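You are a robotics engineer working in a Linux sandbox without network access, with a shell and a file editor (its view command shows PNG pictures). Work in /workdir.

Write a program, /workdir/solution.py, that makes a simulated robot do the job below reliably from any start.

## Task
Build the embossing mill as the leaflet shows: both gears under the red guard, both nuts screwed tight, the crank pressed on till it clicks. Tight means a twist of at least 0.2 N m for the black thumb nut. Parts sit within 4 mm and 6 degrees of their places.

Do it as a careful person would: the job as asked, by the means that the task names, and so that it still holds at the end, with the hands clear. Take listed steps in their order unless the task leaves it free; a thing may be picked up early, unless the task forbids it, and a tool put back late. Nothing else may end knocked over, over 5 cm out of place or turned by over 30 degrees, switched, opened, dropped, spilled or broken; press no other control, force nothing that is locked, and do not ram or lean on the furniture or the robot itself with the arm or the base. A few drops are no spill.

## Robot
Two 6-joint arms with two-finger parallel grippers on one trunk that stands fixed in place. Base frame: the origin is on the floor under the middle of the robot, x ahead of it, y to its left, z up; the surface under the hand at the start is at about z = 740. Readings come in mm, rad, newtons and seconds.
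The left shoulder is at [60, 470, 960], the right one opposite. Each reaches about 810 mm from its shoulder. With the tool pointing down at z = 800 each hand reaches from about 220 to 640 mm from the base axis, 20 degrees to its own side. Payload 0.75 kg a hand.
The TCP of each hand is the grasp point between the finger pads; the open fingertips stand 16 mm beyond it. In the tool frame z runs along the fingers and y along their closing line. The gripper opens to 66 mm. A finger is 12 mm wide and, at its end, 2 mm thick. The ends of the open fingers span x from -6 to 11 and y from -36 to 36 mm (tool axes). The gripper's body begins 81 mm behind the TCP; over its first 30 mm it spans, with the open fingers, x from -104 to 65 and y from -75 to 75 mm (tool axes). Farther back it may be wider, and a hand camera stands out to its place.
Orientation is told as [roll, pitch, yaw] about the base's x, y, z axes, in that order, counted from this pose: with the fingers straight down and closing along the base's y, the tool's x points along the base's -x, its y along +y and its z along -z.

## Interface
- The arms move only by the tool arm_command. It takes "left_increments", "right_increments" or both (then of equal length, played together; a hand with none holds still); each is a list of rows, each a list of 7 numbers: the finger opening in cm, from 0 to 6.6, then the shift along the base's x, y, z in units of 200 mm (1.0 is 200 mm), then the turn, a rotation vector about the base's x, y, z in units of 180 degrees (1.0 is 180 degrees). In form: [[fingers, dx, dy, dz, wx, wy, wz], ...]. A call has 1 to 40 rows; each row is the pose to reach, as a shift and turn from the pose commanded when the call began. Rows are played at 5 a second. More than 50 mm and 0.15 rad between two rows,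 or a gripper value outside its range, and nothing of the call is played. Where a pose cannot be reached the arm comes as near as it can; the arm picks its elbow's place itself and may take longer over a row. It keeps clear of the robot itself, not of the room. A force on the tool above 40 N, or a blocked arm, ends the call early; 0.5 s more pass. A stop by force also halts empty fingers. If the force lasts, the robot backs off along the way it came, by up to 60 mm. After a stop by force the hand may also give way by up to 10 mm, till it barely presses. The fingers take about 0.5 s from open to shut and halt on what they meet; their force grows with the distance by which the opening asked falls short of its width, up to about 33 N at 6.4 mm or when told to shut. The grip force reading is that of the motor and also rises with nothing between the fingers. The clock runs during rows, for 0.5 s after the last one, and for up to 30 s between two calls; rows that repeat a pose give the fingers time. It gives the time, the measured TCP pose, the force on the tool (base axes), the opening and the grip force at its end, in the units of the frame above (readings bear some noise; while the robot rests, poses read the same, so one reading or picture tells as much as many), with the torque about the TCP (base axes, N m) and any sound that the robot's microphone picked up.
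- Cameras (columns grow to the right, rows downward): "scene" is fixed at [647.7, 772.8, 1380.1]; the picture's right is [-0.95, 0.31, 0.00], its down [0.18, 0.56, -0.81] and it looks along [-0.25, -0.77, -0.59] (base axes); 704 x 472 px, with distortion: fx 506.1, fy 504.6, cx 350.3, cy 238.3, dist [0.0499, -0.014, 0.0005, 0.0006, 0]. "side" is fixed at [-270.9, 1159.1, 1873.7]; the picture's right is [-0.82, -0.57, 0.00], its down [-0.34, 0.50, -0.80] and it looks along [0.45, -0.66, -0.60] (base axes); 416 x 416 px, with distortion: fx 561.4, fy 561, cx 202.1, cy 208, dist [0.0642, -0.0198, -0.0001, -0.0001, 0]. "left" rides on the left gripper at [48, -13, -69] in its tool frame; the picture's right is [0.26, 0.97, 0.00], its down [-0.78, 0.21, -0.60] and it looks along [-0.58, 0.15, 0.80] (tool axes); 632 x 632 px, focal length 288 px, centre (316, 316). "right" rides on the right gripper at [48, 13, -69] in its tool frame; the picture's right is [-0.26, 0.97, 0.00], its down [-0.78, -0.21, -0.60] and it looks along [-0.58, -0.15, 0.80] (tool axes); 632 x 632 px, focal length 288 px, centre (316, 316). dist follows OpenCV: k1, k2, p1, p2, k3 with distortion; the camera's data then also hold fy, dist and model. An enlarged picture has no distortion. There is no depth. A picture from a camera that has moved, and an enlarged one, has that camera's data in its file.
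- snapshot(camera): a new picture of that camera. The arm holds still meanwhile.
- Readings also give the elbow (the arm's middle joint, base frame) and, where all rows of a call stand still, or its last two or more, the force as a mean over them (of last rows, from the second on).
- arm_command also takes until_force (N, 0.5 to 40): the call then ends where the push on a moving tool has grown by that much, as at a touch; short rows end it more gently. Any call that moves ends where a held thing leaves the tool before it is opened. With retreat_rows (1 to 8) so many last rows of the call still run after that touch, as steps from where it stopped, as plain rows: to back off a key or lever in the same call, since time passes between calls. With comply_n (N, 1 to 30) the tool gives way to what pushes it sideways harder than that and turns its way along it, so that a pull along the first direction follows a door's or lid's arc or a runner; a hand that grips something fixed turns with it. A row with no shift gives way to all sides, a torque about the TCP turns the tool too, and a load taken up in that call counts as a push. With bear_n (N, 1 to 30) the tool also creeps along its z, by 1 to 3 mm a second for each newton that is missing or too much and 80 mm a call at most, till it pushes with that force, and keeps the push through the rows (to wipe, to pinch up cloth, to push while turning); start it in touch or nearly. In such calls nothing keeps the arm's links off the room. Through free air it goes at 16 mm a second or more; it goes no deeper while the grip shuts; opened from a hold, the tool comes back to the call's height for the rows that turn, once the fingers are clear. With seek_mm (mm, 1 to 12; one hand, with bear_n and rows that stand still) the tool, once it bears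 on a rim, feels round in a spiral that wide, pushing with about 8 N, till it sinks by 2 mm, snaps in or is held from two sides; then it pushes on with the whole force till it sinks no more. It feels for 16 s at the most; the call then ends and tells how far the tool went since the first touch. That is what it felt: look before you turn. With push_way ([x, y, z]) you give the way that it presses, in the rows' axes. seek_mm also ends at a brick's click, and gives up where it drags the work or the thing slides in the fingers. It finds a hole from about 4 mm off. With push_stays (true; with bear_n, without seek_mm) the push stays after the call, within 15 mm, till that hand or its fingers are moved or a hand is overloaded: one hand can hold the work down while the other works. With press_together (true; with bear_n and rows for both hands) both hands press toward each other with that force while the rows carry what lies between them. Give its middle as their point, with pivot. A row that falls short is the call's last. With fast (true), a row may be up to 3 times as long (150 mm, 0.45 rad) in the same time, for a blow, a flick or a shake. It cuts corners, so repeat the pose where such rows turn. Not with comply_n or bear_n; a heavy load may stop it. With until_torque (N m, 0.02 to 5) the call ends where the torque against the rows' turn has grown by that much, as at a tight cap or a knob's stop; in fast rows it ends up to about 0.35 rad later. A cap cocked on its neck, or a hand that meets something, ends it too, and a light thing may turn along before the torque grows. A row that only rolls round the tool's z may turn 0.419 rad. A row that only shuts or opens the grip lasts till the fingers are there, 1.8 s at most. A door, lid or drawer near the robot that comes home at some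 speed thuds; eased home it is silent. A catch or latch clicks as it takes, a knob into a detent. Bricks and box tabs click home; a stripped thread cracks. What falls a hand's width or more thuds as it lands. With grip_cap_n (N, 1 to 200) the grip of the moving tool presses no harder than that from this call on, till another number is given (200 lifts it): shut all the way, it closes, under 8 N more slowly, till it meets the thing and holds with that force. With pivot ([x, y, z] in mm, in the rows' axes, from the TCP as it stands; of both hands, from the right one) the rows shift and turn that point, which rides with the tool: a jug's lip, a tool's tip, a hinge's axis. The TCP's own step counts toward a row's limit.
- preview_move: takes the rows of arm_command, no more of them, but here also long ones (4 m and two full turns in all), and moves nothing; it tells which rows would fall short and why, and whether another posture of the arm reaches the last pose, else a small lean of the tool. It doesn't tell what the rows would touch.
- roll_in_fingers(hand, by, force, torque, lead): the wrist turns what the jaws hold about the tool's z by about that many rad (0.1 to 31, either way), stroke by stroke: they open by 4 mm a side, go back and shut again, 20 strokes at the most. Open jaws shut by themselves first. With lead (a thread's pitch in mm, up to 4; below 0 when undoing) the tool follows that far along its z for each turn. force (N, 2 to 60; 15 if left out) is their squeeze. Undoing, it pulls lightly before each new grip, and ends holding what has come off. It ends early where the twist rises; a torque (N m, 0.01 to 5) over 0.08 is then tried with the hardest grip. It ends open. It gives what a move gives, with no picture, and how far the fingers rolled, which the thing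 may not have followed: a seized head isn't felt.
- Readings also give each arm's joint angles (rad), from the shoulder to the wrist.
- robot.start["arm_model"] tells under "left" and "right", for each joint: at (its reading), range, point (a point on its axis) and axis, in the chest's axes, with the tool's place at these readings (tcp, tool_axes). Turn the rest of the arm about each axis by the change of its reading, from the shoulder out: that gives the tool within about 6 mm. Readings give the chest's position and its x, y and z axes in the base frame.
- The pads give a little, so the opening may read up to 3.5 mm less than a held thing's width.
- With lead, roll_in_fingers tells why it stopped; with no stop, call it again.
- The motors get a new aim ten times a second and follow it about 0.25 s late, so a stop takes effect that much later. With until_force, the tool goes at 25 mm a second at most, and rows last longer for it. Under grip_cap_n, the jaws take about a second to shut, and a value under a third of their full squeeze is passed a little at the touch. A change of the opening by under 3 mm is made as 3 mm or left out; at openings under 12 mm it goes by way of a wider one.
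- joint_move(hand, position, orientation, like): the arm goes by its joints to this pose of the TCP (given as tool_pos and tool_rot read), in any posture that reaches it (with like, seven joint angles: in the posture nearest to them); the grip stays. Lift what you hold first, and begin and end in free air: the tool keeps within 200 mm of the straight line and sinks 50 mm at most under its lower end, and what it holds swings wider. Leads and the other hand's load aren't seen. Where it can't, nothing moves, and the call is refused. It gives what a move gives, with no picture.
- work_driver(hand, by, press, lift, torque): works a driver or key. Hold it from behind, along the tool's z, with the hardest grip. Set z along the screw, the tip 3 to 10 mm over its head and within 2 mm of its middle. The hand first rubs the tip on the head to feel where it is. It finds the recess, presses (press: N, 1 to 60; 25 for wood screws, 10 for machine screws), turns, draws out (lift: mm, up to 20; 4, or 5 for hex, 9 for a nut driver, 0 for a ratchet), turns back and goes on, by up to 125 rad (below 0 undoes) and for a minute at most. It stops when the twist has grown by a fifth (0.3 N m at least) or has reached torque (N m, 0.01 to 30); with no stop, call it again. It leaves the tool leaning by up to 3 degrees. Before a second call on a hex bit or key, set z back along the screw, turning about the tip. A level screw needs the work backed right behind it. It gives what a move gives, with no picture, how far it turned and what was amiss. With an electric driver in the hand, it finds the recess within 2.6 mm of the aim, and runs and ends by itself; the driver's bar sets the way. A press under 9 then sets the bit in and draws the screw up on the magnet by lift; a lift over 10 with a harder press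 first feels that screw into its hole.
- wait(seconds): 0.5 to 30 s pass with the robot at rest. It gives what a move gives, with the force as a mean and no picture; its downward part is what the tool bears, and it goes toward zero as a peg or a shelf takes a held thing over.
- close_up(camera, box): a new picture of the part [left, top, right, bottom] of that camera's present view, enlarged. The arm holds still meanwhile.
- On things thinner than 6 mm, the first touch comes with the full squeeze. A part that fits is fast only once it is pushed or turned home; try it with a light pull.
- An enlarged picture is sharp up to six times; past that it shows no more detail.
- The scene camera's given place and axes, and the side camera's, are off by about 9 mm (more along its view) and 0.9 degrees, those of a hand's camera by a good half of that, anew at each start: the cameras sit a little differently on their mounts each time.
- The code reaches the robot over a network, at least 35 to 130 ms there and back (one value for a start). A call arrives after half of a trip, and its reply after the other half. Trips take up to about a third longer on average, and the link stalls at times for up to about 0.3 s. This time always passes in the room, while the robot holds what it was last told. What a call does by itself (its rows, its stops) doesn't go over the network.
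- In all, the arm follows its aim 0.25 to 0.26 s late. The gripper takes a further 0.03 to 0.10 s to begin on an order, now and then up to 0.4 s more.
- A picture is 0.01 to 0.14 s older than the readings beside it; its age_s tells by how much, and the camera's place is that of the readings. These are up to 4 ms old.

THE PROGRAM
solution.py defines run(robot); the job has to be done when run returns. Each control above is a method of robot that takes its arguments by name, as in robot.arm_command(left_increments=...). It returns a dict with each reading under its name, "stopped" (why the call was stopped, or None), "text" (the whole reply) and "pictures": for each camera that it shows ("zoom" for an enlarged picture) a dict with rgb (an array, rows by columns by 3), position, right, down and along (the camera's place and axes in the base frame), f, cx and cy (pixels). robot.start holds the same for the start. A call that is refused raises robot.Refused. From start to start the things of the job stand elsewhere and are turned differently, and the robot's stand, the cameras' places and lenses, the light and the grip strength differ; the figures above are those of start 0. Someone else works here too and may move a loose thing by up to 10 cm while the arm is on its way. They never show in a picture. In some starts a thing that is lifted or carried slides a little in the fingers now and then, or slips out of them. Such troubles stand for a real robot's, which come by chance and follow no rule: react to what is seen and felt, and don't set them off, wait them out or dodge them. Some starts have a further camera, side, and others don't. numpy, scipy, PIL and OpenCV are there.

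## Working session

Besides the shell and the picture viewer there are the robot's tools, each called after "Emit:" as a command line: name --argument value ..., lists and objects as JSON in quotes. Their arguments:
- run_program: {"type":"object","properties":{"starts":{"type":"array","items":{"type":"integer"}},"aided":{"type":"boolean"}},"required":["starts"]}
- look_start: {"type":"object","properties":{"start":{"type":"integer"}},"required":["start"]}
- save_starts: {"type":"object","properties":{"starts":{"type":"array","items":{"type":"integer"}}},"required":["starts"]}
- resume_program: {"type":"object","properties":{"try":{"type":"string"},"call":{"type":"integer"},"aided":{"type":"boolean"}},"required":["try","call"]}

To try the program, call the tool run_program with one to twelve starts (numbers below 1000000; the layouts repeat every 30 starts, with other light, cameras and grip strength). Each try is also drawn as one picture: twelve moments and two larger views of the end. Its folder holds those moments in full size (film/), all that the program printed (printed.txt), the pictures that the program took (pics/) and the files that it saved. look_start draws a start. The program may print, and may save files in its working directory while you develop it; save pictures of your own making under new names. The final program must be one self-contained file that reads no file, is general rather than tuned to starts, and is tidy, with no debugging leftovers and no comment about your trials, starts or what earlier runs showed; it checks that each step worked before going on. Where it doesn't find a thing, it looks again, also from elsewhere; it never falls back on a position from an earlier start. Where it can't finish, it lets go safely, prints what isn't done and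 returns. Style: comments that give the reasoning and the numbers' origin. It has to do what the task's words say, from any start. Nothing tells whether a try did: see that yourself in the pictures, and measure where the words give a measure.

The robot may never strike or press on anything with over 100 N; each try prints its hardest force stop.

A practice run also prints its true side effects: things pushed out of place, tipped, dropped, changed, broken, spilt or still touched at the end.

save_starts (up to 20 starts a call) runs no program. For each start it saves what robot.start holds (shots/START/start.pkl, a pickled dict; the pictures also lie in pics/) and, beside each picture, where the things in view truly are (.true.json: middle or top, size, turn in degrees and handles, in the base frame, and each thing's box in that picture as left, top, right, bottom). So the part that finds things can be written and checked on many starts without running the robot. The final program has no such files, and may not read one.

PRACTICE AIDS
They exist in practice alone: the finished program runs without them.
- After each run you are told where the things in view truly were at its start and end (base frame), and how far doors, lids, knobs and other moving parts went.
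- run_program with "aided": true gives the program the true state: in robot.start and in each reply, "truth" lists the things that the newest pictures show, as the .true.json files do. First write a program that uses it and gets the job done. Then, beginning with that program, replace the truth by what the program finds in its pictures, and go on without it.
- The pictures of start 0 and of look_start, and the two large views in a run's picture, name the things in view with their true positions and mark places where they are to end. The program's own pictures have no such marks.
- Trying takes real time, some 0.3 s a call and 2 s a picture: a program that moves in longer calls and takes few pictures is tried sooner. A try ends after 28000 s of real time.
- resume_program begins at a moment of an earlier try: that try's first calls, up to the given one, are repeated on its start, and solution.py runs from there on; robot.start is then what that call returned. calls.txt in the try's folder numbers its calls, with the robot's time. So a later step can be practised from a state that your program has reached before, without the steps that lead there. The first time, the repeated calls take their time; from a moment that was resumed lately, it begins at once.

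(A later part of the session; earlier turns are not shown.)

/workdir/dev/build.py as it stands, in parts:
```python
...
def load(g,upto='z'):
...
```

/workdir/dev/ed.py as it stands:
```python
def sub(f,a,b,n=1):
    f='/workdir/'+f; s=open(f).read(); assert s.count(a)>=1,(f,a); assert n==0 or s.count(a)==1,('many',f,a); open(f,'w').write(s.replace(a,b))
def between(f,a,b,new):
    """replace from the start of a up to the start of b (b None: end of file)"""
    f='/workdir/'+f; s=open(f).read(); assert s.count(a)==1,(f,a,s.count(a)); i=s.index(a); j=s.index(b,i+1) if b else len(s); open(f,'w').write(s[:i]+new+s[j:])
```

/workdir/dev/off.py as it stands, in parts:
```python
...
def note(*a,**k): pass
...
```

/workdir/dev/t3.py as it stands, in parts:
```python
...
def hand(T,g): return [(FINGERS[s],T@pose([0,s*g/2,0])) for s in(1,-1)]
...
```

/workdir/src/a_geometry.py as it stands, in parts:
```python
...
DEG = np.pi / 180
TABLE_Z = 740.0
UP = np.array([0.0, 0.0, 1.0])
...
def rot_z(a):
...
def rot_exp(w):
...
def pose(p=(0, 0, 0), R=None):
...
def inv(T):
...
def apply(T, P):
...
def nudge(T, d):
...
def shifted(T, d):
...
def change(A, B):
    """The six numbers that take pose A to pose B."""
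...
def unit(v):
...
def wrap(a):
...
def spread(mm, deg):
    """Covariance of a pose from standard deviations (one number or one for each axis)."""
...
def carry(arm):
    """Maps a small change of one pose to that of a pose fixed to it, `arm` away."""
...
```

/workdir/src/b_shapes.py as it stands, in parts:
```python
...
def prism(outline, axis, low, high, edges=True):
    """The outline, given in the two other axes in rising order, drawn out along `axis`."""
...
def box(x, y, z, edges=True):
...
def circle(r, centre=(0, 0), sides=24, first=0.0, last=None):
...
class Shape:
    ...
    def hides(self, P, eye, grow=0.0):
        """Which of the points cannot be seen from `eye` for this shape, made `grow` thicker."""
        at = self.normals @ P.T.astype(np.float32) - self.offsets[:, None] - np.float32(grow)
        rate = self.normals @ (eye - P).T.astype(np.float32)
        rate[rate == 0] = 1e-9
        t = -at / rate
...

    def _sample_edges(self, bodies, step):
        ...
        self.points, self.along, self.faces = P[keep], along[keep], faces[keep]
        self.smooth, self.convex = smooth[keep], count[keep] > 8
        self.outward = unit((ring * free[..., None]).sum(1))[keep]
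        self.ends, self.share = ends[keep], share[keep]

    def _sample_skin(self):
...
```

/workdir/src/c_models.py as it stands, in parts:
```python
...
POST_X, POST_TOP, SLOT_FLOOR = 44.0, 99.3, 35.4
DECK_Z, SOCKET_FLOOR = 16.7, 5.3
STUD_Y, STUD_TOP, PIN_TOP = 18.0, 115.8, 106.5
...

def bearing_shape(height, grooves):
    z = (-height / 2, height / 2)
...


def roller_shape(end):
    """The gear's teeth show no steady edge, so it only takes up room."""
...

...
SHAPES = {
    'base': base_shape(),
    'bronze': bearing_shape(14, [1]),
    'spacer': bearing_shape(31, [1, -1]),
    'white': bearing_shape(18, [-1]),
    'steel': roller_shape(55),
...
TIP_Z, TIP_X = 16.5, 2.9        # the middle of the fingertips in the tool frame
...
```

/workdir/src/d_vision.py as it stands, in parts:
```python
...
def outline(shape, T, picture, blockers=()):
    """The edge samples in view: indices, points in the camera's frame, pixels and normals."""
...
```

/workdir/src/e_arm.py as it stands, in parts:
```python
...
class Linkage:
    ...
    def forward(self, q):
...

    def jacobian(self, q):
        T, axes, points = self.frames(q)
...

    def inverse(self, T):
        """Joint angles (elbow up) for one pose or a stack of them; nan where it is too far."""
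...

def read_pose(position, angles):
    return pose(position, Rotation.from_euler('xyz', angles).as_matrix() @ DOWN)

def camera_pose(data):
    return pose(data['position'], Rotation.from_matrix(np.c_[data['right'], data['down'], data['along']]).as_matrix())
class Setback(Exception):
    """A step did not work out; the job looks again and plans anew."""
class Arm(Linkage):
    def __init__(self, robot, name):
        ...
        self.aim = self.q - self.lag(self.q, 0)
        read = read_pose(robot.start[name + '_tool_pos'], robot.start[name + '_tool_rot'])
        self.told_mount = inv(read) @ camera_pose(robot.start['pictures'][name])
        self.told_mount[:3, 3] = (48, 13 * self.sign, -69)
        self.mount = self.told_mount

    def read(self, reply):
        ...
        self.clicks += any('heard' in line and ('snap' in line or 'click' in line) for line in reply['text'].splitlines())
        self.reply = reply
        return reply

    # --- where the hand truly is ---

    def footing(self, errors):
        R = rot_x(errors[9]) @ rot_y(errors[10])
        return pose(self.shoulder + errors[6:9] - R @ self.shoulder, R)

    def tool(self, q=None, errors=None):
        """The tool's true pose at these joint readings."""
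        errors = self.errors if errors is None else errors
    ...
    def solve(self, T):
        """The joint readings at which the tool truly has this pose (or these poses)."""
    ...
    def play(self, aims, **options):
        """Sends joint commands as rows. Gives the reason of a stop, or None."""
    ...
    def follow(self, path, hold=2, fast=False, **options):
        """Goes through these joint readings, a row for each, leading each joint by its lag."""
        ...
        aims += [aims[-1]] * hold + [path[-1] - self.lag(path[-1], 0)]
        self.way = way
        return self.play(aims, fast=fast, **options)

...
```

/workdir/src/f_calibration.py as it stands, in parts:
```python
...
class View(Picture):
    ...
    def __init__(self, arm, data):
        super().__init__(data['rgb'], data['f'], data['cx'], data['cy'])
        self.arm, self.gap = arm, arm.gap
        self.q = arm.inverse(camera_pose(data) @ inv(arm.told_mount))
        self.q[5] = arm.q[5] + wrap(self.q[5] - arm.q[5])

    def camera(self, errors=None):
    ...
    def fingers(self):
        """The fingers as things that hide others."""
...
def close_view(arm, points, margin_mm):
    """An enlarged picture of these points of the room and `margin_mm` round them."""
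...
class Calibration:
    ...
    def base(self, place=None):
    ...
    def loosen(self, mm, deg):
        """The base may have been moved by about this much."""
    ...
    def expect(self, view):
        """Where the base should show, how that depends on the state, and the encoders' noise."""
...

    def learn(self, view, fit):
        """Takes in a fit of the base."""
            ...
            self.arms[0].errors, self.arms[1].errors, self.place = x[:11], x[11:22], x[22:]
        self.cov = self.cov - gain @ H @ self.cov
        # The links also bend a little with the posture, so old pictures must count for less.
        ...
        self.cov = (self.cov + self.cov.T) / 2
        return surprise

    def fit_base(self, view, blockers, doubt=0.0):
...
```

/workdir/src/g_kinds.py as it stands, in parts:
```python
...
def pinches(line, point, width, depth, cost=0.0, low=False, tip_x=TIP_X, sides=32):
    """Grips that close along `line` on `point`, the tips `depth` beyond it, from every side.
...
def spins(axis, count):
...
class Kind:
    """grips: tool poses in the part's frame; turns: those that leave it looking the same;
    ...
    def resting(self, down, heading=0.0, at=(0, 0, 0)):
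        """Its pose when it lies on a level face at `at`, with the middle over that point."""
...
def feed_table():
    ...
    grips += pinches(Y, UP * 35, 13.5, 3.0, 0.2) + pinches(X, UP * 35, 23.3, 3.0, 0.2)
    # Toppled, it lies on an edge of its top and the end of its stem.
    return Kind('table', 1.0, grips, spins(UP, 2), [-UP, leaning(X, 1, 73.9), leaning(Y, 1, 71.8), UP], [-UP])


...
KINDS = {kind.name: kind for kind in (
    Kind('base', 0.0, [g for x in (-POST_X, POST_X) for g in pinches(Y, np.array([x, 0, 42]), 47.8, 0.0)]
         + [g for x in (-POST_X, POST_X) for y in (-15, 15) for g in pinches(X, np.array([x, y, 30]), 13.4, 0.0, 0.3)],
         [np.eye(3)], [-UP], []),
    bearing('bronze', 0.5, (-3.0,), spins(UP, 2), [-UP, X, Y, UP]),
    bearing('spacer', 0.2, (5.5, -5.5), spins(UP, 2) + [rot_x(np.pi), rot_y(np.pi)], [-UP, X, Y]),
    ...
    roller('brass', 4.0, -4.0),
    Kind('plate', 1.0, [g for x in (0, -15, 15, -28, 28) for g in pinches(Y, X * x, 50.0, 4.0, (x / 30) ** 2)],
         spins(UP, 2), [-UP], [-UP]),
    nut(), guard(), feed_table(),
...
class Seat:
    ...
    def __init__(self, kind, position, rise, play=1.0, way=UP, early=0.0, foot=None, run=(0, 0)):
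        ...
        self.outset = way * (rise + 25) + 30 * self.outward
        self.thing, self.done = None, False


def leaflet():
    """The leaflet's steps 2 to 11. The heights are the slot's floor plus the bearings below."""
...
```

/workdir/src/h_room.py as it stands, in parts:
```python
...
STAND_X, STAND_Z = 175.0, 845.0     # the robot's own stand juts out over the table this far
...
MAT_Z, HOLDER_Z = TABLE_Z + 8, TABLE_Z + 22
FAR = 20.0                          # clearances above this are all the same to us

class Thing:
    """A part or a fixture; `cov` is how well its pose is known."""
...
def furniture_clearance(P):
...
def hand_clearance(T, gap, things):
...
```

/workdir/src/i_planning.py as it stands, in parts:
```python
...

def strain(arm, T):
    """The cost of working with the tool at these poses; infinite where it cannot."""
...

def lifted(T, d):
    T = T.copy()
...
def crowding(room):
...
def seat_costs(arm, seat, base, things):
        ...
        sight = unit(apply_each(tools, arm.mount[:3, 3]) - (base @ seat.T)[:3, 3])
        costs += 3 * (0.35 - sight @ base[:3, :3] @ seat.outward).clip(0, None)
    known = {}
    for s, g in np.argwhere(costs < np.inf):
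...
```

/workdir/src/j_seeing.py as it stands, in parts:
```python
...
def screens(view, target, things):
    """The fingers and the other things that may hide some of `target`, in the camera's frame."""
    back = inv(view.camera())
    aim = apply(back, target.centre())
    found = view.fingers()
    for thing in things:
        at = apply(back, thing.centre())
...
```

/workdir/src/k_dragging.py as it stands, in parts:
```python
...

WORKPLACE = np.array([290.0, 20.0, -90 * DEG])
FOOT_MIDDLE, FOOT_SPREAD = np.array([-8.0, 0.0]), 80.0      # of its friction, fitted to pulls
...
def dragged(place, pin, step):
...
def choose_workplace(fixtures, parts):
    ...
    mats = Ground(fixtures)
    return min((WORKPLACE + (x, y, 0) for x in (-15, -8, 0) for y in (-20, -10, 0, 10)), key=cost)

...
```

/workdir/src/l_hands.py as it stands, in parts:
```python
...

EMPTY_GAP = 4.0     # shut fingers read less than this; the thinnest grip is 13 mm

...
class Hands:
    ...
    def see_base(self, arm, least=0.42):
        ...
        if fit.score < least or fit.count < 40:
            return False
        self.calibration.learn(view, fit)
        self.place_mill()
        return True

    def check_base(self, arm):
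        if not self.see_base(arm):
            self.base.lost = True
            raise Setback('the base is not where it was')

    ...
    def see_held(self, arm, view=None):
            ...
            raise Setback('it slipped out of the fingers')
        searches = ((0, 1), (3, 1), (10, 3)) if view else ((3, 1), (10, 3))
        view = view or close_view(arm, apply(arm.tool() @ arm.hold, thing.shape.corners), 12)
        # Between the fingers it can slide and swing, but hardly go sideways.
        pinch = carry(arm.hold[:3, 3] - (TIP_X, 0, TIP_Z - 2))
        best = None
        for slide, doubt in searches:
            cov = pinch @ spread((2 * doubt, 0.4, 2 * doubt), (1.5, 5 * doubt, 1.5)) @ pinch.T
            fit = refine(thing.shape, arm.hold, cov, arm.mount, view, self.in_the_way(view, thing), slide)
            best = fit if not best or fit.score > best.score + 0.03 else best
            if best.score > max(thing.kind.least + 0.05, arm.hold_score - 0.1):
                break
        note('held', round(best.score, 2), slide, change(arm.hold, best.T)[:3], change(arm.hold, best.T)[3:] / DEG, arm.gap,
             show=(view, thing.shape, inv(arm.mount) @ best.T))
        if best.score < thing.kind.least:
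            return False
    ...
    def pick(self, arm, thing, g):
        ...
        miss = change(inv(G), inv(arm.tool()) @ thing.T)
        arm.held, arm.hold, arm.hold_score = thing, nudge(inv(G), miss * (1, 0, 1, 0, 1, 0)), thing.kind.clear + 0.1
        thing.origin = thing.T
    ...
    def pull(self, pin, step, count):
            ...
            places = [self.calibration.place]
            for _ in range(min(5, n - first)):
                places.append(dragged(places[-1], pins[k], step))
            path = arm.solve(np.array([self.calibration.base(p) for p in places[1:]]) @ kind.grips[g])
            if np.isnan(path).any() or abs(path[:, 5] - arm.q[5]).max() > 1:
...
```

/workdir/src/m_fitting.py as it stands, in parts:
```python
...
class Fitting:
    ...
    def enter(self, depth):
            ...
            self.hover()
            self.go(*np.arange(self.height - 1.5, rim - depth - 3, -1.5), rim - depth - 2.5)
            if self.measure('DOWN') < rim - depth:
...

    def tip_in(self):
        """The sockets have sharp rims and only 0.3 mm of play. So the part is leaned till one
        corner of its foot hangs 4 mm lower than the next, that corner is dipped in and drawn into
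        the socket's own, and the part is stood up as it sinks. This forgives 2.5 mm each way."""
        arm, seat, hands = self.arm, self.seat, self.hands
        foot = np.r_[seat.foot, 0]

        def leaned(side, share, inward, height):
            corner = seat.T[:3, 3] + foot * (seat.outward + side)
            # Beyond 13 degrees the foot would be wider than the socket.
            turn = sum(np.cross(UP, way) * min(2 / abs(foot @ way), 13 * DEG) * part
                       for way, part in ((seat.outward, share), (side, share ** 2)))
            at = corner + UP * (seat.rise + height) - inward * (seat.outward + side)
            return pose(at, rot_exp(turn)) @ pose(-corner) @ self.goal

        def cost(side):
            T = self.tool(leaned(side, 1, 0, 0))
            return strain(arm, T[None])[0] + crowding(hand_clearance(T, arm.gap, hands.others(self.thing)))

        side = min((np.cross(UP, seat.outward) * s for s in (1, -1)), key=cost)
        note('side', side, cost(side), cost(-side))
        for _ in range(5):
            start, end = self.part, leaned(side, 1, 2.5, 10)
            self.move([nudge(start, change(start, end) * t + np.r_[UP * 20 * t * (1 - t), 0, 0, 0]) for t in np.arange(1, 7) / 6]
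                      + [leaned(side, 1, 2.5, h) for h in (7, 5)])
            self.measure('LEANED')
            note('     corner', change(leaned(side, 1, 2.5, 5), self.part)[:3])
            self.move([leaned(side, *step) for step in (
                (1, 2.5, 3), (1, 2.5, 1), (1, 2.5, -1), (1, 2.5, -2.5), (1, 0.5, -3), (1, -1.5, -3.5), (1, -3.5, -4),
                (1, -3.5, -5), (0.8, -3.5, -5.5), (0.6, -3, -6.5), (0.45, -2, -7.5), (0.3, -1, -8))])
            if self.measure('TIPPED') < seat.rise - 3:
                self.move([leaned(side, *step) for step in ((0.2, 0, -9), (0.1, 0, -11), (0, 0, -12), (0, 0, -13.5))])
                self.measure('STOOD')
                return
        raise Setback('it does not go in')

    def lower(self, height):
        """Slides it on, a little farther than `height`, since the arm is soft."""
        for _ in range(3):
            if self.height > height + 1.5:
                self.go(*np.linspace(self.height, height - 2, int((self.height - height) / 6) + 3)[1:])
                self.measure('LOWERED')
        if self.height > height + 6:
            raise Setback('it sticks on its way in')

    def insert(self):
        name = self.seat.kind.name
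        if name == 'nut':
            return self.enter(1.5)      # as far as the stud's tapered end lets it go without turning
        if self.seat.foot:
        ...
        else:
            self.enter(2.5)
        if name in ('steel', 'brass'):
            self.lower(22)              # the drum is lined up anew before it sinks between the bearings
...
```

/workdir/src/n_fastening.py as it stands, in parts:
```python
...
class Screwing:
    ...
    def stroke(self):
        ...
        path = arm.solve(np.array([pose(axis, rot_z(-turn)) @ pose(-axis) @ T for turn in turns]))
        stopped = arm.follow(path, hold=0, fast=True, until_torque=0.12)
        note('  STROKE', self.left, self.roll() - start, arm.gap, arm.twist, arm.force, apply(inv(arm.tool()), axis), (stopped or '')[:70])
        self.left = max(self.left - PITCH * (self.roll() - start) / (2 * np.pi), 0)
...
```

```bash
cd /workdir && cp -r src src_029 && cat > /tmp/e1.py <<'EOF'
import sys; sys.path.insert(0,'dev')
from ed import *
# A
sub('src/e_arm.py','''        read = read_pose(robot.start[name + '_tool_pos'], robot.start[name + '_tool_rot'])
        self.told_mount = inv(read) @ camera_pose(robot.start['pictures'][name])
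        self.told_mount[:3, 3] = (48, 13 * self.sign, -69)
        self.mount = self.told_mount
''','''        self.pictures = 0
        self.mount = self.told_mount = inv(self.forward(self.q)) @ camera_pose(robot.start['pictures'][name])
''')
sub('src/e_arm.py','''        self.reply = reply
        return reply
''','''        return reply

    def read_picture(self, data):
        """A picture comes without joint readings, but its camera's told place gives them away.
        Where the robot reckons that camera to sit on the hand is averaged over all pictures."""
        told = camera_pose(data)
        self.pictures += 1
        self.told_mount = nudge(self.told_mount, change(self.told_mount, inv(self.forward(self.q)) @ told) / self.pictures)
        self.q = self.q + wrap(self.inverse(told @ inv(self.told_mount)) - self.q)
''')
between('src/e_arm.py','def read_pose(','def camera_pose(','')
between('src/e_arm.py','    def jacobian(','    def inverse(','')
sub('src/e_arm.py','''        self.way = way
''','')
sub('src/f_calibration.py','''        self.arm, self.gap = arm, arm.gap
        self.q = arm.inverse(camera_pose(data) @ inv(arm.told_mount))
        self.q[5] = arm.q[5] + wrap(self.q[5] - arm.q[5])
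''','''        arm.read_picture(data)
        self.arm, self.q, self.gap = arm, arm.q, arm.gap
''')
sub('src/b_shapes.py','''        self.smooth, self.convex = smooth[keep], count[keep] > 8
        self.outward = unit((ring * free[..., None]).sum(1))[keep]
        self.ends, self.share = ends[keep], share[keep]
''','''        self.smooth, self.outward = smooth[keep], unit((ring * free[..., None]).sum(1))[keep]
''')
# B
sub('src/m_fitting.py',"self.go(*np.arange(self.height - 1.5, rim - depth - 3, -1.5), rim - depth - 2.5)","self.go(*np.arange(self.height - 1.5, rim - depth - 3, -1.5), rim - depth - 3)")
sub('src/m_fitting.py',"            self.enter(2.5)\n","            self.enter(4.5)             # resting on a chamfer, it can be nearly 4 mm down\n")
between('src/m_fitting.py','    def lower(','    def insert(','''    def lower(self, height):
        """Slides it on, a little farther than `height`, since the arm is soft."""
        for tries in range(3):
            if tries == 2 and self.height > height + 4:
                self.feel()
                self.measure('FELT')
            if self.height > height + 1.5:
                self.go(*np.linspace(self.height, height - 2, int((self.height - height) / 6) + 3)[1:])
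                self.measure('LOWERED')
        if self.height > height + 6:
            raise Setback('it sticks on its way in')

''')
# C
sub('src/c_models.py','DECK_Z, SOCKET_FLOOR = 16.7, 5.3','DECK_Z, SOCKET_FLOOR = 16.7, 4.8')
between('src/c_models.py','def bearing_shape(','def roller_shape(','''def bearing_shape(height, grooves, inset=0.0):
    """Where rounded edges glint, they show `inset` within the true outline."""
    x, y, z = 10.4 - inset, 15 - inset, height / 2 - inset
    solids = [box((-7.55, 7.55), (-11, 11), (-z, z))] + [box(flange, (-y, y), (-z, z)) for flange in ((-x, -7.55), (7.55, x))]
    cuts = [prism(circle(6.2, (0, 0), 10, 0, -s * np.pi) + (0, s * z), 0, -x, x) for s in grooves]
    return Shape(solids, cuts, 1.4)


''')
sub('src/c_models.py',"bearing_shape(14, [1])","bearing_shape(14, [1], 0.15)")
# D
sub('src/h_room.py','''FAR = 20.0  ''','''STAND = Shape([box((40, STAND_X), (-250, 250), (TABLE_Z, STAND_Z))], (), 100.0)
FAR = 20.0  ''')
sub('src/j_seeing.py',"    found = view.fingers()\n","    found = view.fingers() + [(STAND, back, 3.0)]\n")
sub('src/j_seeing.py','"""The fingers and the other things that may hide','"""The fingers, the stand and the other things that may hide')
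sub('src/k_dragging.py','WORKPLACE = np.array([290.0, 20.0,','WORKPLACE = np.array([305.0, 20.0,')
sub('src/k_dragging.py','for x in (-15, -8, 0) for y','for x in (-24, -16, -8, 0, 8) for y')
between('src/f_calibration.py','    def learn(','        self.cov = self.cov - gain','''    def surprise(self, view, fit):
        """How far a fit is from what the filter expects. Chance gives about 6."""
        T, H, noise = self.expect(view)
        miss = change(T, fit.T)
        return miss @ np.linalg.solve(H @ self.cov @ H.T + noise + np.linalg.inv(fit.info + 1e-9 * np.eye(6)), miss)

    def learn(self, view, fit):
        """Takes in a fit of the base."""
        x = start = np.r_[self.arms[0].errors, self.arms[1].errors, self.place]
        for _ in range(4):
            T, H, noise = self.expect(view)
            gain = self.cov @ H.T @ np.linalg.inv(H @ self.cov @ H.T + noise + np.linalg.inv(fit.info + 1e-9 * np.eye(6)))
            x = start + gain @ (change(T, fit.T) + H @ (x - start))
            self.arms[0].errors, self.arms[1].errors, self.place = x[:11], x[11:22], x[22:]
''')
sub('src/f_calibration.py',"        return surprise\n","")
sub('src/l_hands.py','''            return False
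        self.calibration.learn(view, fit)
''','''            return False
        surprise = self.calibration.surprise(view, fit)
        if surprise > 35:       # the base has moved, unless the fit is a poor one
            note('   SURPRISE', surprise, fit.score)
            if fit.score < 0.53:
                return False
            self.calibration.loosen(15, 8)
        self.calibration.learn(view, fit)
''')
sub('src/l_hands.py','the thinnest grip is 13 mm','the thinnest grip reads 6')
# G
sub('src/n_fastening.py',"        stopped = arm.follow(path, hold=0, fast=True, until_torque=0.12)\n",
"        stopped = arm.follow(path, hold=0, fast=self.left > 1.3, until_torque=0.12)     # gently as it comes to its seat\n")
EOF
python3 /tmp/e1.py && grep -n "SURPRISE" runs/029_*/log.txt | head -20; grep -h "pulled" runs/029_*/log.txt | cut -c1-170 | head -30; grep -h "STROKE" runs/029_start60/log.txt | cut -c1-170
```

```text
runs/029_start60/log.txt:3:6    SURPRISE 90.48 
runs/029_start60/log.txt:736:830    SURPRISE 627.53 
runs/029_start60/log.txt:742:833    SURPRISE 514.97 
runs/029_start60/log.txt:747:836    SURPRISE 1454.85 
runs/029_start60/log.txt:818:922    SURPRISE 1136.42 
runs/029_start60/log.txt:824:925    SURPRISE 993.08 
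runs/029_start60/log.txt:829:928    SURPRISE 91.51 
runs/029_start60/log.txt:839:935    SURPRISE 50.1 
166   pulled [-4.5 -0.2 -0.4] [ 21.8 -10.7   0.5] 13.9 [ 448.6   -7.1 -104.3]  
168   pulled [-2.7  0.2 -0.1] [18.1 -2.7  0.1] 13.9 [416.2  -6.8 -90.8]  
170   pulled [-4.8 -0.3 -0.5] [ 20.3 -10.8  -0.3] 13.9 [381.4  -4.2 -78.5]  
172   pulled [-4.5  0.0 -0.6] [17.1 -3.5  0.4] 13.9 [364.3  -1.5 -71.9]  
183   pulled [-3.2  4.8 -1.2] [ 14.1 -16.1   0.2] 48.4 [341.2  36.1 -66.6]  
194   pulled [0.1 2.3 0.0] [15.0 -1.0 -0.3] 48.4 [306.9  23.2 -82.4]  
196   pulled [ 1.1 -0.1 -0.1] [13.2  2.1  0.6] 48.4 [291.9  14.3 -88.0]  
112   pulled [-3.3  1.4  0.1] [11.7 -6.0  0.3] 13.9 [446.0  -9.2  76.9]  
114   pulled [-4.5  2.1  0.4] [20.5  5.2  0.1] 13.9 [410.1  -5.0  64.4]  
116   pulled [-8.0  3.7  0.2] [16.3 -3.6  0.0] 13.9 [373.0  -2.6  53.3]  
118   pulled [-9.5  3.2 -0.6] [19.1 -1.2  0.1] 14.0 [337.9  -2.2  43.5]  
120   pulled [-3.1  0.4  0.1] [14.2 -4.3  1.3] 14.0 [331.2  -6.2  40.5]  
131   pulled [-4.8 -1.5 -0.5] [13.0 23.0 -0.1] 48.5 [320.4 -51.4  31.0]  
133   pulled [-4.4 -0.8 -0.4] [ 7.7 17.2  0.2] 48.5 [309.8 -88.3  17.7]  
135   pulled [-2.1 -3.7 -0.7] [ 6.6 17.6 -0.8] 48.5 [ 300.7 -123.6    2.3]  
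137   pulled [-0.9 -3.4 -1.0] [ 2.7 12.6  0.1] 48.5 [ 297.2 -142.3   -6.8]  
148   pulled [-5.2 -1.3 -0.7] [12.6 10.3 -0.5] 48.5 [ 273.6 -161.0  -16.0]  
159   pulled [21.4 31.5  1.5] [10.9 20.4  0.2] 48.5 [ 300.2 -126.1  -29.6] stopped in row 3 (right hand): the force on the tool passed its limit at 40 N (the readings are
171   pulled [21.2 34.6 -2.9] [12.5 22.4  0.3] 48.5 [ 303.2 -118.5  -32.5] stopped in row 3 (right hand): the force on the tool passed its limit at 40 N (the readings are
182   pulled [ 5.2  3.3 -0.8] [-12.6 -16.0  -0.9] 48.5 [ 305.1 -111.9  -34.7]  
184   pulled [5.6 3.6 0.4] [-12.7 -18.1  -0.1] 48.5 [318.9 -79.2 -46.5]  
186   pulled [20.9 34.1  1.1] [10.5 19.9 -0.2] 48.5 [330.6 -46.0 -58.2] stopped in row 3 (right hand): the force on the tool passed its limit at 40 N (the readings are fr
198   pulled [-5.7 -1.2 -4.5] [20.2 13.4  2.1] 48.5 [282.5 -94.3 -65.0]  
200   pulled [-4.0 -1.7 -4.0] [19.1 13.9  0.7] 48.5 [ 268.1 -106.1  -73.0]  
211   pulled [19.2 31.4 -0.0] [ 9.4 19.3  0.9] 48.5 [290.4 -63.0 -80.9] stopped in row 4 (right hand): the force on the tool passed its limit at 40 N (the readings are fr
224   pulled [ 2.6  4.0 -0.6] [  1.6 -24.6   0.0] 48.5 [284.6 -48.0 -81.6]  
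226   pulled [ 1.8  3.6 -1.1] [ -3.5 -14.1   0.6] 48.5 [290.7  -4.7 -86.5]  
228   pulled [ 0.8  2.5 -0.8] [ -1.0 -18.0  -0.7] 48.5 [290.0   0.4 -87.5]  
129   pulled [-4.6  1.6  0.4] [21.4  5.7  0.0] 48.6 [417.2  25.1  29.7]  
131   pulled [-5.6  1.5 -0.1] [21.5 10.6 -0.1] 48.6 [379.0  30.3  20.6]  
568   STROKE 6.0 5.29 24.4 -0.01 [ 4.8 -9.0 -4.3] [ 4.0  1.1 14.5]  
574   STROKE 5.49 5.19 25.1 0.1 [ 11.7 -23.2   1.8] [ 2.2  1.3 14.8]  
580   STROKE 4.61 5.2 25.3 0.02 [  7.1 -16.3   0.5] [ 2.4  1.1 13.5]  
586   STROKE 3.84 5.19 25.3 0.01 [ 2.2 -2.9  0.5] [ 2.3  0.9 16.0]  
593   STROKE 2.89 5.18 24.9 0.07 [  5.5 -10.0  -0.4] [ 2.1  1.1 12.1]  
599   STROKE 2.11 5.19 25.1 0.11 [ 10.4 -21.3   4.3] [ 1.4  1.2 13.5]  
605   STROKE 1.27 5.19 25.3 0.12 [  7.3 -15.3  -0.9] [ 1.5  1.2 15.8]  
612   STROKE 0.32 5.18 24.8 0.09 [ 2.0 -8.0  0.9] [ 1.5  1.6 21.2]  
617   STROKE 0.16 5.18 25.2 -0.01 [-0.7  0.0 -0.3] [ 2.3  1.2 15.6]  
692   STROKE 6.82 3.76 24.4 0.05 [-2.0  4.5 -5.6] [ 5.2  0.8 15.2]  
698   STROKE 5.75 5.19 25.3 -0.01 [ 4.6 -6.0 -2.4] [ 1.5  1.3 14.6]  
704   STROKE 5.2 5.18 25.3 0.07 [ 3.6 -7.1  0.2] [ 1.2  1.5 15.3]  
710   STROKE 4.39 5.19 25.1 0.01 [ 1.7 -0.3  0.1] [ 1.2  1.6 15.2]  
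716   STROKE 3.54 5.19 25.1 -0.01 [-1.0  3.0 -1.6] [ 1.6  1.2 13.5]  
722   STROKE 2.63 5.18 25.3 0.01 [ 3.8 -4.7 -2.6] [ 0.7  1.2 15.2]  
728   STROKE 2.0 5.18 25.5 0.08 [ 5.5 -8.4  0.6] [ 1.4  1.7 14.9]  
734   STROKE 1.09 5.18 25.3 0.18 [ 2.7 -6.8 -0.6] [ 1.7  1.6 17.4]  
740   STROKE 0.62 4.66 25.6 -0.08 [ 2.7 -5.1  2.4] [ 5.1  1.4 15.3] stopped in row 14 (left hand): the torque grew by the amount asked; th 
```

```bash
cd /workdir && cat > /tmp/e2.py <<'EOF'
import sys; sys.path.insert(0,'dev')
from ed import *
sub('src/l_hands.py','''            for _ in range(min(5, n - first)):
                places.append(dragged(places[-1], pins[k], step))
''','''            for _ in range(2 * min(5, n - first)):      # half steps: a brisk start would pass the arm's 40 N
                places.append(dragged(places[-1], pins[k], step / 2))
''')
between('src/l_hands.py',"        searches = ((0, 1), (3, 1), (10, 3)) if view","        note('held'",'''        view = view or close_view(arm, apply(arm.tool() @ arm.hold, thing.shape.corners), 12)
        # Between the fingers it can slide and swing, but hardly go sideways.
        pinch = carry(arm.hold[:3, 3] - (TIP_X, 0, TIP_Z - 2))
        best = None
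        for slide, doubt, margin in ((0, 1, 0.0), (3, 1, 0.03), (10, 3, 0.08)):
            cov = pinch @ spread((2 * doubt, 0.4, 2 * doubt), (1.5, 5 * doubt, 1.5)) @ pinch.T
            fit = refine(thing.shape, arm.hold, cov, arm.mount, view, self.in_the_way(view, thing), slide)
            # A jump has to fit clearly better, and not just by showing fewer edges.
            if not best or (fit.score > best.score + margin and (fit.score - 0.15) * fit.count > (best.score - 0.15) * best.count):
                best = fit
            if best.score > max(thing.kind.least + 0.05, arm.hold_score - 0.1):
                break
''')
sub('src/l_hands.py',"miss * (1, 0, 1, 0, 1, 0)), thing.kind.clear + 0.1","miss * (1, 0, 1, 0, 1, 0)), 0.9")
# tip_in
between('src/m_fitting.py','    def tip_in(','    def lower(','''    def tip_in(self):
        """The sockets have sharp rims and only 0.3 mm of play. So the part is leaned till one
        corner of its foot hangs 4 mm lower than the next, that corner is dipped in and drawn into
        the socket's own, and the part is stood up as it sinks. This forgives 3 mm each way."""
        arm, seat, hands = self.arm, self.seat, self.hands

        def cost(side):
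            T = self.tool(seat.leaning(side) @ self.goal)
            return strain(arm, T[None])[0] + crowding(hand_clearance(T, arm.gap, hands.others(self.thing)))

        def leaned(share, inward, height):
            return shifted(seat.leaning(side, share, inward, height) @ self.goal, offset * swing)

        side = min(seat.sides, key=cost)
        note('side', side, cost(side), cost(-side))
        # Pictures tell least well how far the part has swung between the fingers, so later
        # tries aim to one side and the other.
        swing = unit(np.cross((self.goal @ inv(arm.hold))[:3, 1], UP))
        for offset in (0, 0, 3, -3, 0, 5, -5):
            start, end = self.part, leaned(1, 3, 10)
            self.move([nudge(start, change(start, end) * t + np.r_[UP * 20 * t * (1 - t), 0, 0, 0]) for t in np.arange(1, 7) / 6]
                      + [leaned(1, 3, h) for h in (7, 5)])
            self.measure('LEANED')
            note('     corner', offset, change(leaned(1, 3, 5), self.part)[:3])
            self.move([leaned(*step) for step in (
                (1, 3, 3), (1, 3, 1), (1, 3, -1), (1, 3, -2.5), (1, 1, -3), (1, -1.5, -3.5), (1, -4, -4),
                (1, -4, -5), (0.8, -4, -5.5), (0.6, -3, -6.5), (0.45, -2, -7.5), (0.3, -1, -8))])
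            if self.measure('TIPPED') < seat.rise - 3:
                self.move([leaned(*step) for step in ((0.2, 0, -9), (0.1, 0, -11), (0, 0, -12), (0, 0, -13.5))])
                self.measure('STOOD')
                return
        raise Setback('it does not go in')

''')
sub('src/g_kinds.py','''        self.thing, self.done = None, False
''','''        self.sides = [np.cross(UP, self.outward) * s for s in (1, -1)]
        self.thing, self.done = None, False

    def leaning(self, side, share=1.0, inward=0.0, height=0.0):
        """The move from the seat that leans the part onto an outer corner of its foot, by this
        `share` of the full lean, with that corner so far within and above the socket's own."""
        foot = np.r_[self.foot, 0]
        corner = self.T[:3, 3] + foot * (self.outward + side)
        # Beyond 13 degrees the foot would be wider than the socket.
        turn = sum(np.cross(UP, way) * min(2 / abs(foot @ way), 13 * DEG) * part
                   for way, part in ((self.outward, share), (side, share ** 2)))
        return pose(corner + UP * (self.rise + height) - inward * (self.outward + side), rot_exp(turn)) @ pose(-corner)
''')
sub('src/i_planning.py','''        costs += 3 * (0.35 - sight @ base[:3, :3] @ seat.outward).clip(0, None)
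''','''        costs += 3 * (0.45 - sight @ base[:3, :3] @ seat.outward).clip(0, None)
        leaned = [(base @ seat.leaning(side, height=5) @ goals)[:, None] @ kind.grips for side in seat.sides]
        costs += 0.3 * np.minimum(strain(arm, leaned[0]), strain(arm, leaned[1]))
''')
between('src/i_planning.py','def strain(','def lifted(','''def strain(arm, tools):
    """The cost of working with the tool at these poses; infinite where it cannot."""
    costs = np.full(tools.shape[:-2], np.inf)
    steep = np.argwhere(-tools[..., 2, 2] > np.cos(58 * DEG))
    for first in range(0, len(steep), 4000):        # in lots, to spare memory
        index = tuple(steep[first:first + 4000].T)
        T = tools[index]
        q = np.nan_to_num(arm.solve(T))
        tilt = np.arccos(-T[:, 2, 2].clip(-1, 1))
        # Near full stretch the elbow (bent 1.15 rad at 540 mm, 0.45 at 600) hardly steers the hand.
        cost = 6 * (1.15 - q[:, 2]).clip(0, None) ** 2 + 1.2 * tilt ** 2 + 0.1 * q[:, 3] ** 2 + 0.01 * q[:, 5] ** 2
        fine = (((q > arm.low + 0.1) & (q < arm.high - 0.1)).all(1) & (q[:, 2] > 0.42) & (q[:, 2] < 2.6)
                & (q[:, 4] > 0.25) & (abs(q[:, 3]) < 1.7))
        hull = HAND_HULL @ np.swapaxes(T[fine, :3, :3], 1, 2) + T[fine, None, :3, 3]
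        fine[fine] = furniture_clearance(hull).min(1, initial=FAR) > 0
        costs[index] = np.where(fine, cost, np.inf)
    return costs


''')
sub('src/g_kinds.py','''    # Toppled, it lies on an edge of its top and the end of its stem.
    return Kind('table', 1.0, grips, spins(UP, 2), [-UP, leaning(X, 1, 73.9), leaning(Y, 1, 71.8), UP], [-UP])
''','''    grips += [g for x, y in ((-21, 0), (21, 0), (0, -15), (0, 15), (-21, -14), (21, -14), (-21, 14), (21, 14))
              for g in pinches(UP, np.array([x, y, 56.4]), 7.2, 3.0, 0.4)]
    # Toppled, it lies on an edge of its top and the end of its stem.
    lying = [leaning(axis, side, degrees) for side in (1, -1) for axis, degrees in ((X, 73.9), (Y, 71.8))]
    return Kind('table', 1.0, grips, spins(UP, 2), [-UP, *lying[:2], UP], [-UP, *lying])
''')
sub('src/g_kinds.py','''    Kind('plate', 1.0, [g for x in (0, -15, 15, -28, 28) for g in pinches(Y, X * x, 50.0, 4.0, (x / 30) ** 2)],
''','''    Kind('plate', 1.0, [g for x in (0, -15, 15, -28, 28) for depth in (4.0, 2.0)
                        for g in pinches(Y, X * x, 50.0, depth, (x / 30) ** 2 + 0.2 * (4 - depth), low=depth < 4)],
''')
sub('src/b_shapes.py','''        """Which of the points cannot be seen from `eye` for this shape, made `grow` thicker."""
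''','''        """Which of the points cannot be seen from `eye` for this shape, made `grow` thicker."""
        if len(P) > 10000:      # in lots, to spare memory
            return np.concatenate([self.hides(lot, eye, grow) for lot in np.array_split(P, len(P) // 5000)])
''')
EOF
python3 /tmp/e2.py && cat > dev/pl2.py <<'EOF'
# completeness of the planner: kinds x rests x headings at far places
from lib import *
def note(*a,**k): pass
class Rb: pass
r=Rb(); r.start=pickle.load(open('/workdir/shots/0/start.pkl','rb')); arms=[Arm(r,h) for h in('left','right')]
print({k:len(v.grips) for k,v in KINDS.items()})
base=Thing(SHAPES['base'],pose((305,20,740),rot_z(-np.pi/2)),KINDS['base'])
mat=Thing(Shape([box((360,780),(130,500),(0,8))],(),50.),pose((0,0,740)))
seats={s.kind.name:s for s in leaflet()}
mode=sys.argv[1]; names=sys.argv[3:] or list(seats)
for name in names:
    k=KINDS[name]
    for ri,down in enumerate(k.rests):
        out=[]
        for D in map(int,sys.argv[2].split(',')):
            at=np.r_[np.array([60,470])+D*np.array([np.cos(-.3),np.sin(-.3)]),748+6*(name in('steel','brass','plate'))]
            row=''; t0=time.time()
            for h in np.arange(12)*np.pi/12+.05:
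                t=Thing(k.shape,k.resting(down,h,at),k)
                if mode=='pick': c=pick_costs(arms[0],t,[base,mat]).min()
                else:
                    st=plan(arms,t,seats[name],base.T,[base,mat,t]); c=st.cost if st else np.inf
                row+='.' if c==np.inf else '0123456789abcdefghijk'[min(int(c),20)]
            out.append(f'{D}:{row}')
        print(name,down.round(1),*out,f'{(time.time()-t0)/12:.1f}s',flush=True)
import resource; print(resource.getrusage(resource.RUSAGE_SELF).ru_maxrss//1024,'MB')
EOF
cd dev && time python3 pl2.py pick 620,660,700,730,760
```

```text
{'base': 156, 'bronze': 128, 'spacer': 192, 'white': 128, 'steel': 336, 'brass': 336, 'plate': 640, 'nut': 384, 'guard': 437, 'table': 890, 'crank': 218}
bronze [-0. -0. -1.] 620:200000000222 660:220000003222 700:...11.1..... 730:............ 760:............ 0.0s
bronze [1. 0. 0.] 620:.100000011.. 660:..110001.... 700:...11.1..... 730:............ 760:............ 0.0s
bronze [0. 1. 0.] 620:.000000001.. 660:..000000.... 700:...1000..... 730:............ 760:............ 0.0s
bronze [0. 0. 1.] 620:000000000000 660:010000001100 700:1..1010..11. 730:............ 760:............ 0.0s
steel [-0. -0. -1.] 620:000000000000 660:000000000000 700:10011111011. 730:............ 760:............ 0.0s
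spacer [-0. -0. -1.] 620:000000000000 660:010000001100 700:1..1000..111 730:............ 760:............ 0.0s
spacer [1. 0. 0.] 620:.10000001... 660:..110011.... 700:....111..... 730:............ 760:............ 0.0s
spacer [0. 1. 0.] 620:.000000001.. 660:..000000.... 700:...1000..... 730:............ 760:............ 0.0s
brass [-0. -0. -1.] 620:000000000000 660:000000000000 700:0001111101.. 730:............ 760:............ 0.0s
white [-0. -0. -1.] 620:000000000000 660:010000001100 700:1..10.1..11. 730:............ 760:............ 0.0s
white [1. 0. 0.] 620:.10000001... 660:..110011.... 700:...11.1..... 730:............ 760:............ 0.0s
white [0. 1. 0.] 620:.000000001.. 660:..000000.... 700:...10.0..... 730:............ 760:............ 0.0s
white [0. 0. 1.] 620:000000000000 660:111000001100 700:1..11.1..11. 730:............ 760:............ 0.0s
plate [-0. -0. -1.] 620:0001...00000 660:001.....1000 700:11.......101 730:2........211 760:............ 0.0s
nut [-0. -0. -1.] 620:000000000000 660:000000000000 700:010101010101 730:............ 760:............ 0.0s
nut [0. 0. 1.] 620:000000000000 660:000000000000 700:010101010101 730:............ 760:............ 0.0s
nut [1. 0. 0.] 620:000000000010 660:110000000111 700:.111010111.. 730:............ 760:............ 0.0s
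guard [-0. -0. -1.] 620:000000000000 660:001000010000 700:112111111100 730:1..11112.111 760:....2.2..... 0.0s
guard [-1. -0. -0.] 620:.000000001.. 660:..1000001... 700:...11111.... 730:...1111..... 760:............ 0.0s
guard [1. 0. 0.] 620:.00000000... 660:..100001.... 700:....111..... 730:............ 760:............ 0.0s
guard [0. 1. 0.] 620:2100000001.. 660:.11000001... 700:..111111.... 730:...1111..... 760:....222..... 0.0s
guard [0. 0. 1.] 620:000000000000 660:001000010000 700:11211111.100 730:1..2111...11 760:............ 0.0s
table [-0. -0. -1.] 620:000000000000 660:000000000000 700:011100011100 730:1..1111..111 760:............ 0.0s
table [ 0.   1.  -0.3] 620:000000000000 660:010000001100 700:12100001.111 730:1..1111...11 760:............ 0.0s
table [-0.9  0.  -0.3] 620:000000000000 660:110000001100 700:1.100001.111 730:...1111...11 760:............ 0.0s
table [0. 0. 1.] 620:000000000000 660:001000001000 700:1..1111..111 730:............ 760:............ 0.0s
crank [0. 1. 0.] 620:00002222.... 660:001333...... 700:11.......... 730:............ 760:............ 0.0s
crank [-0. -1. -0.] 620:001......... 660:11.......... 700:............ 730:............ 760:............ 0.0s
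102 MB
real	0m14.572s
user	0m14.406s
sys	0m0.080s
```

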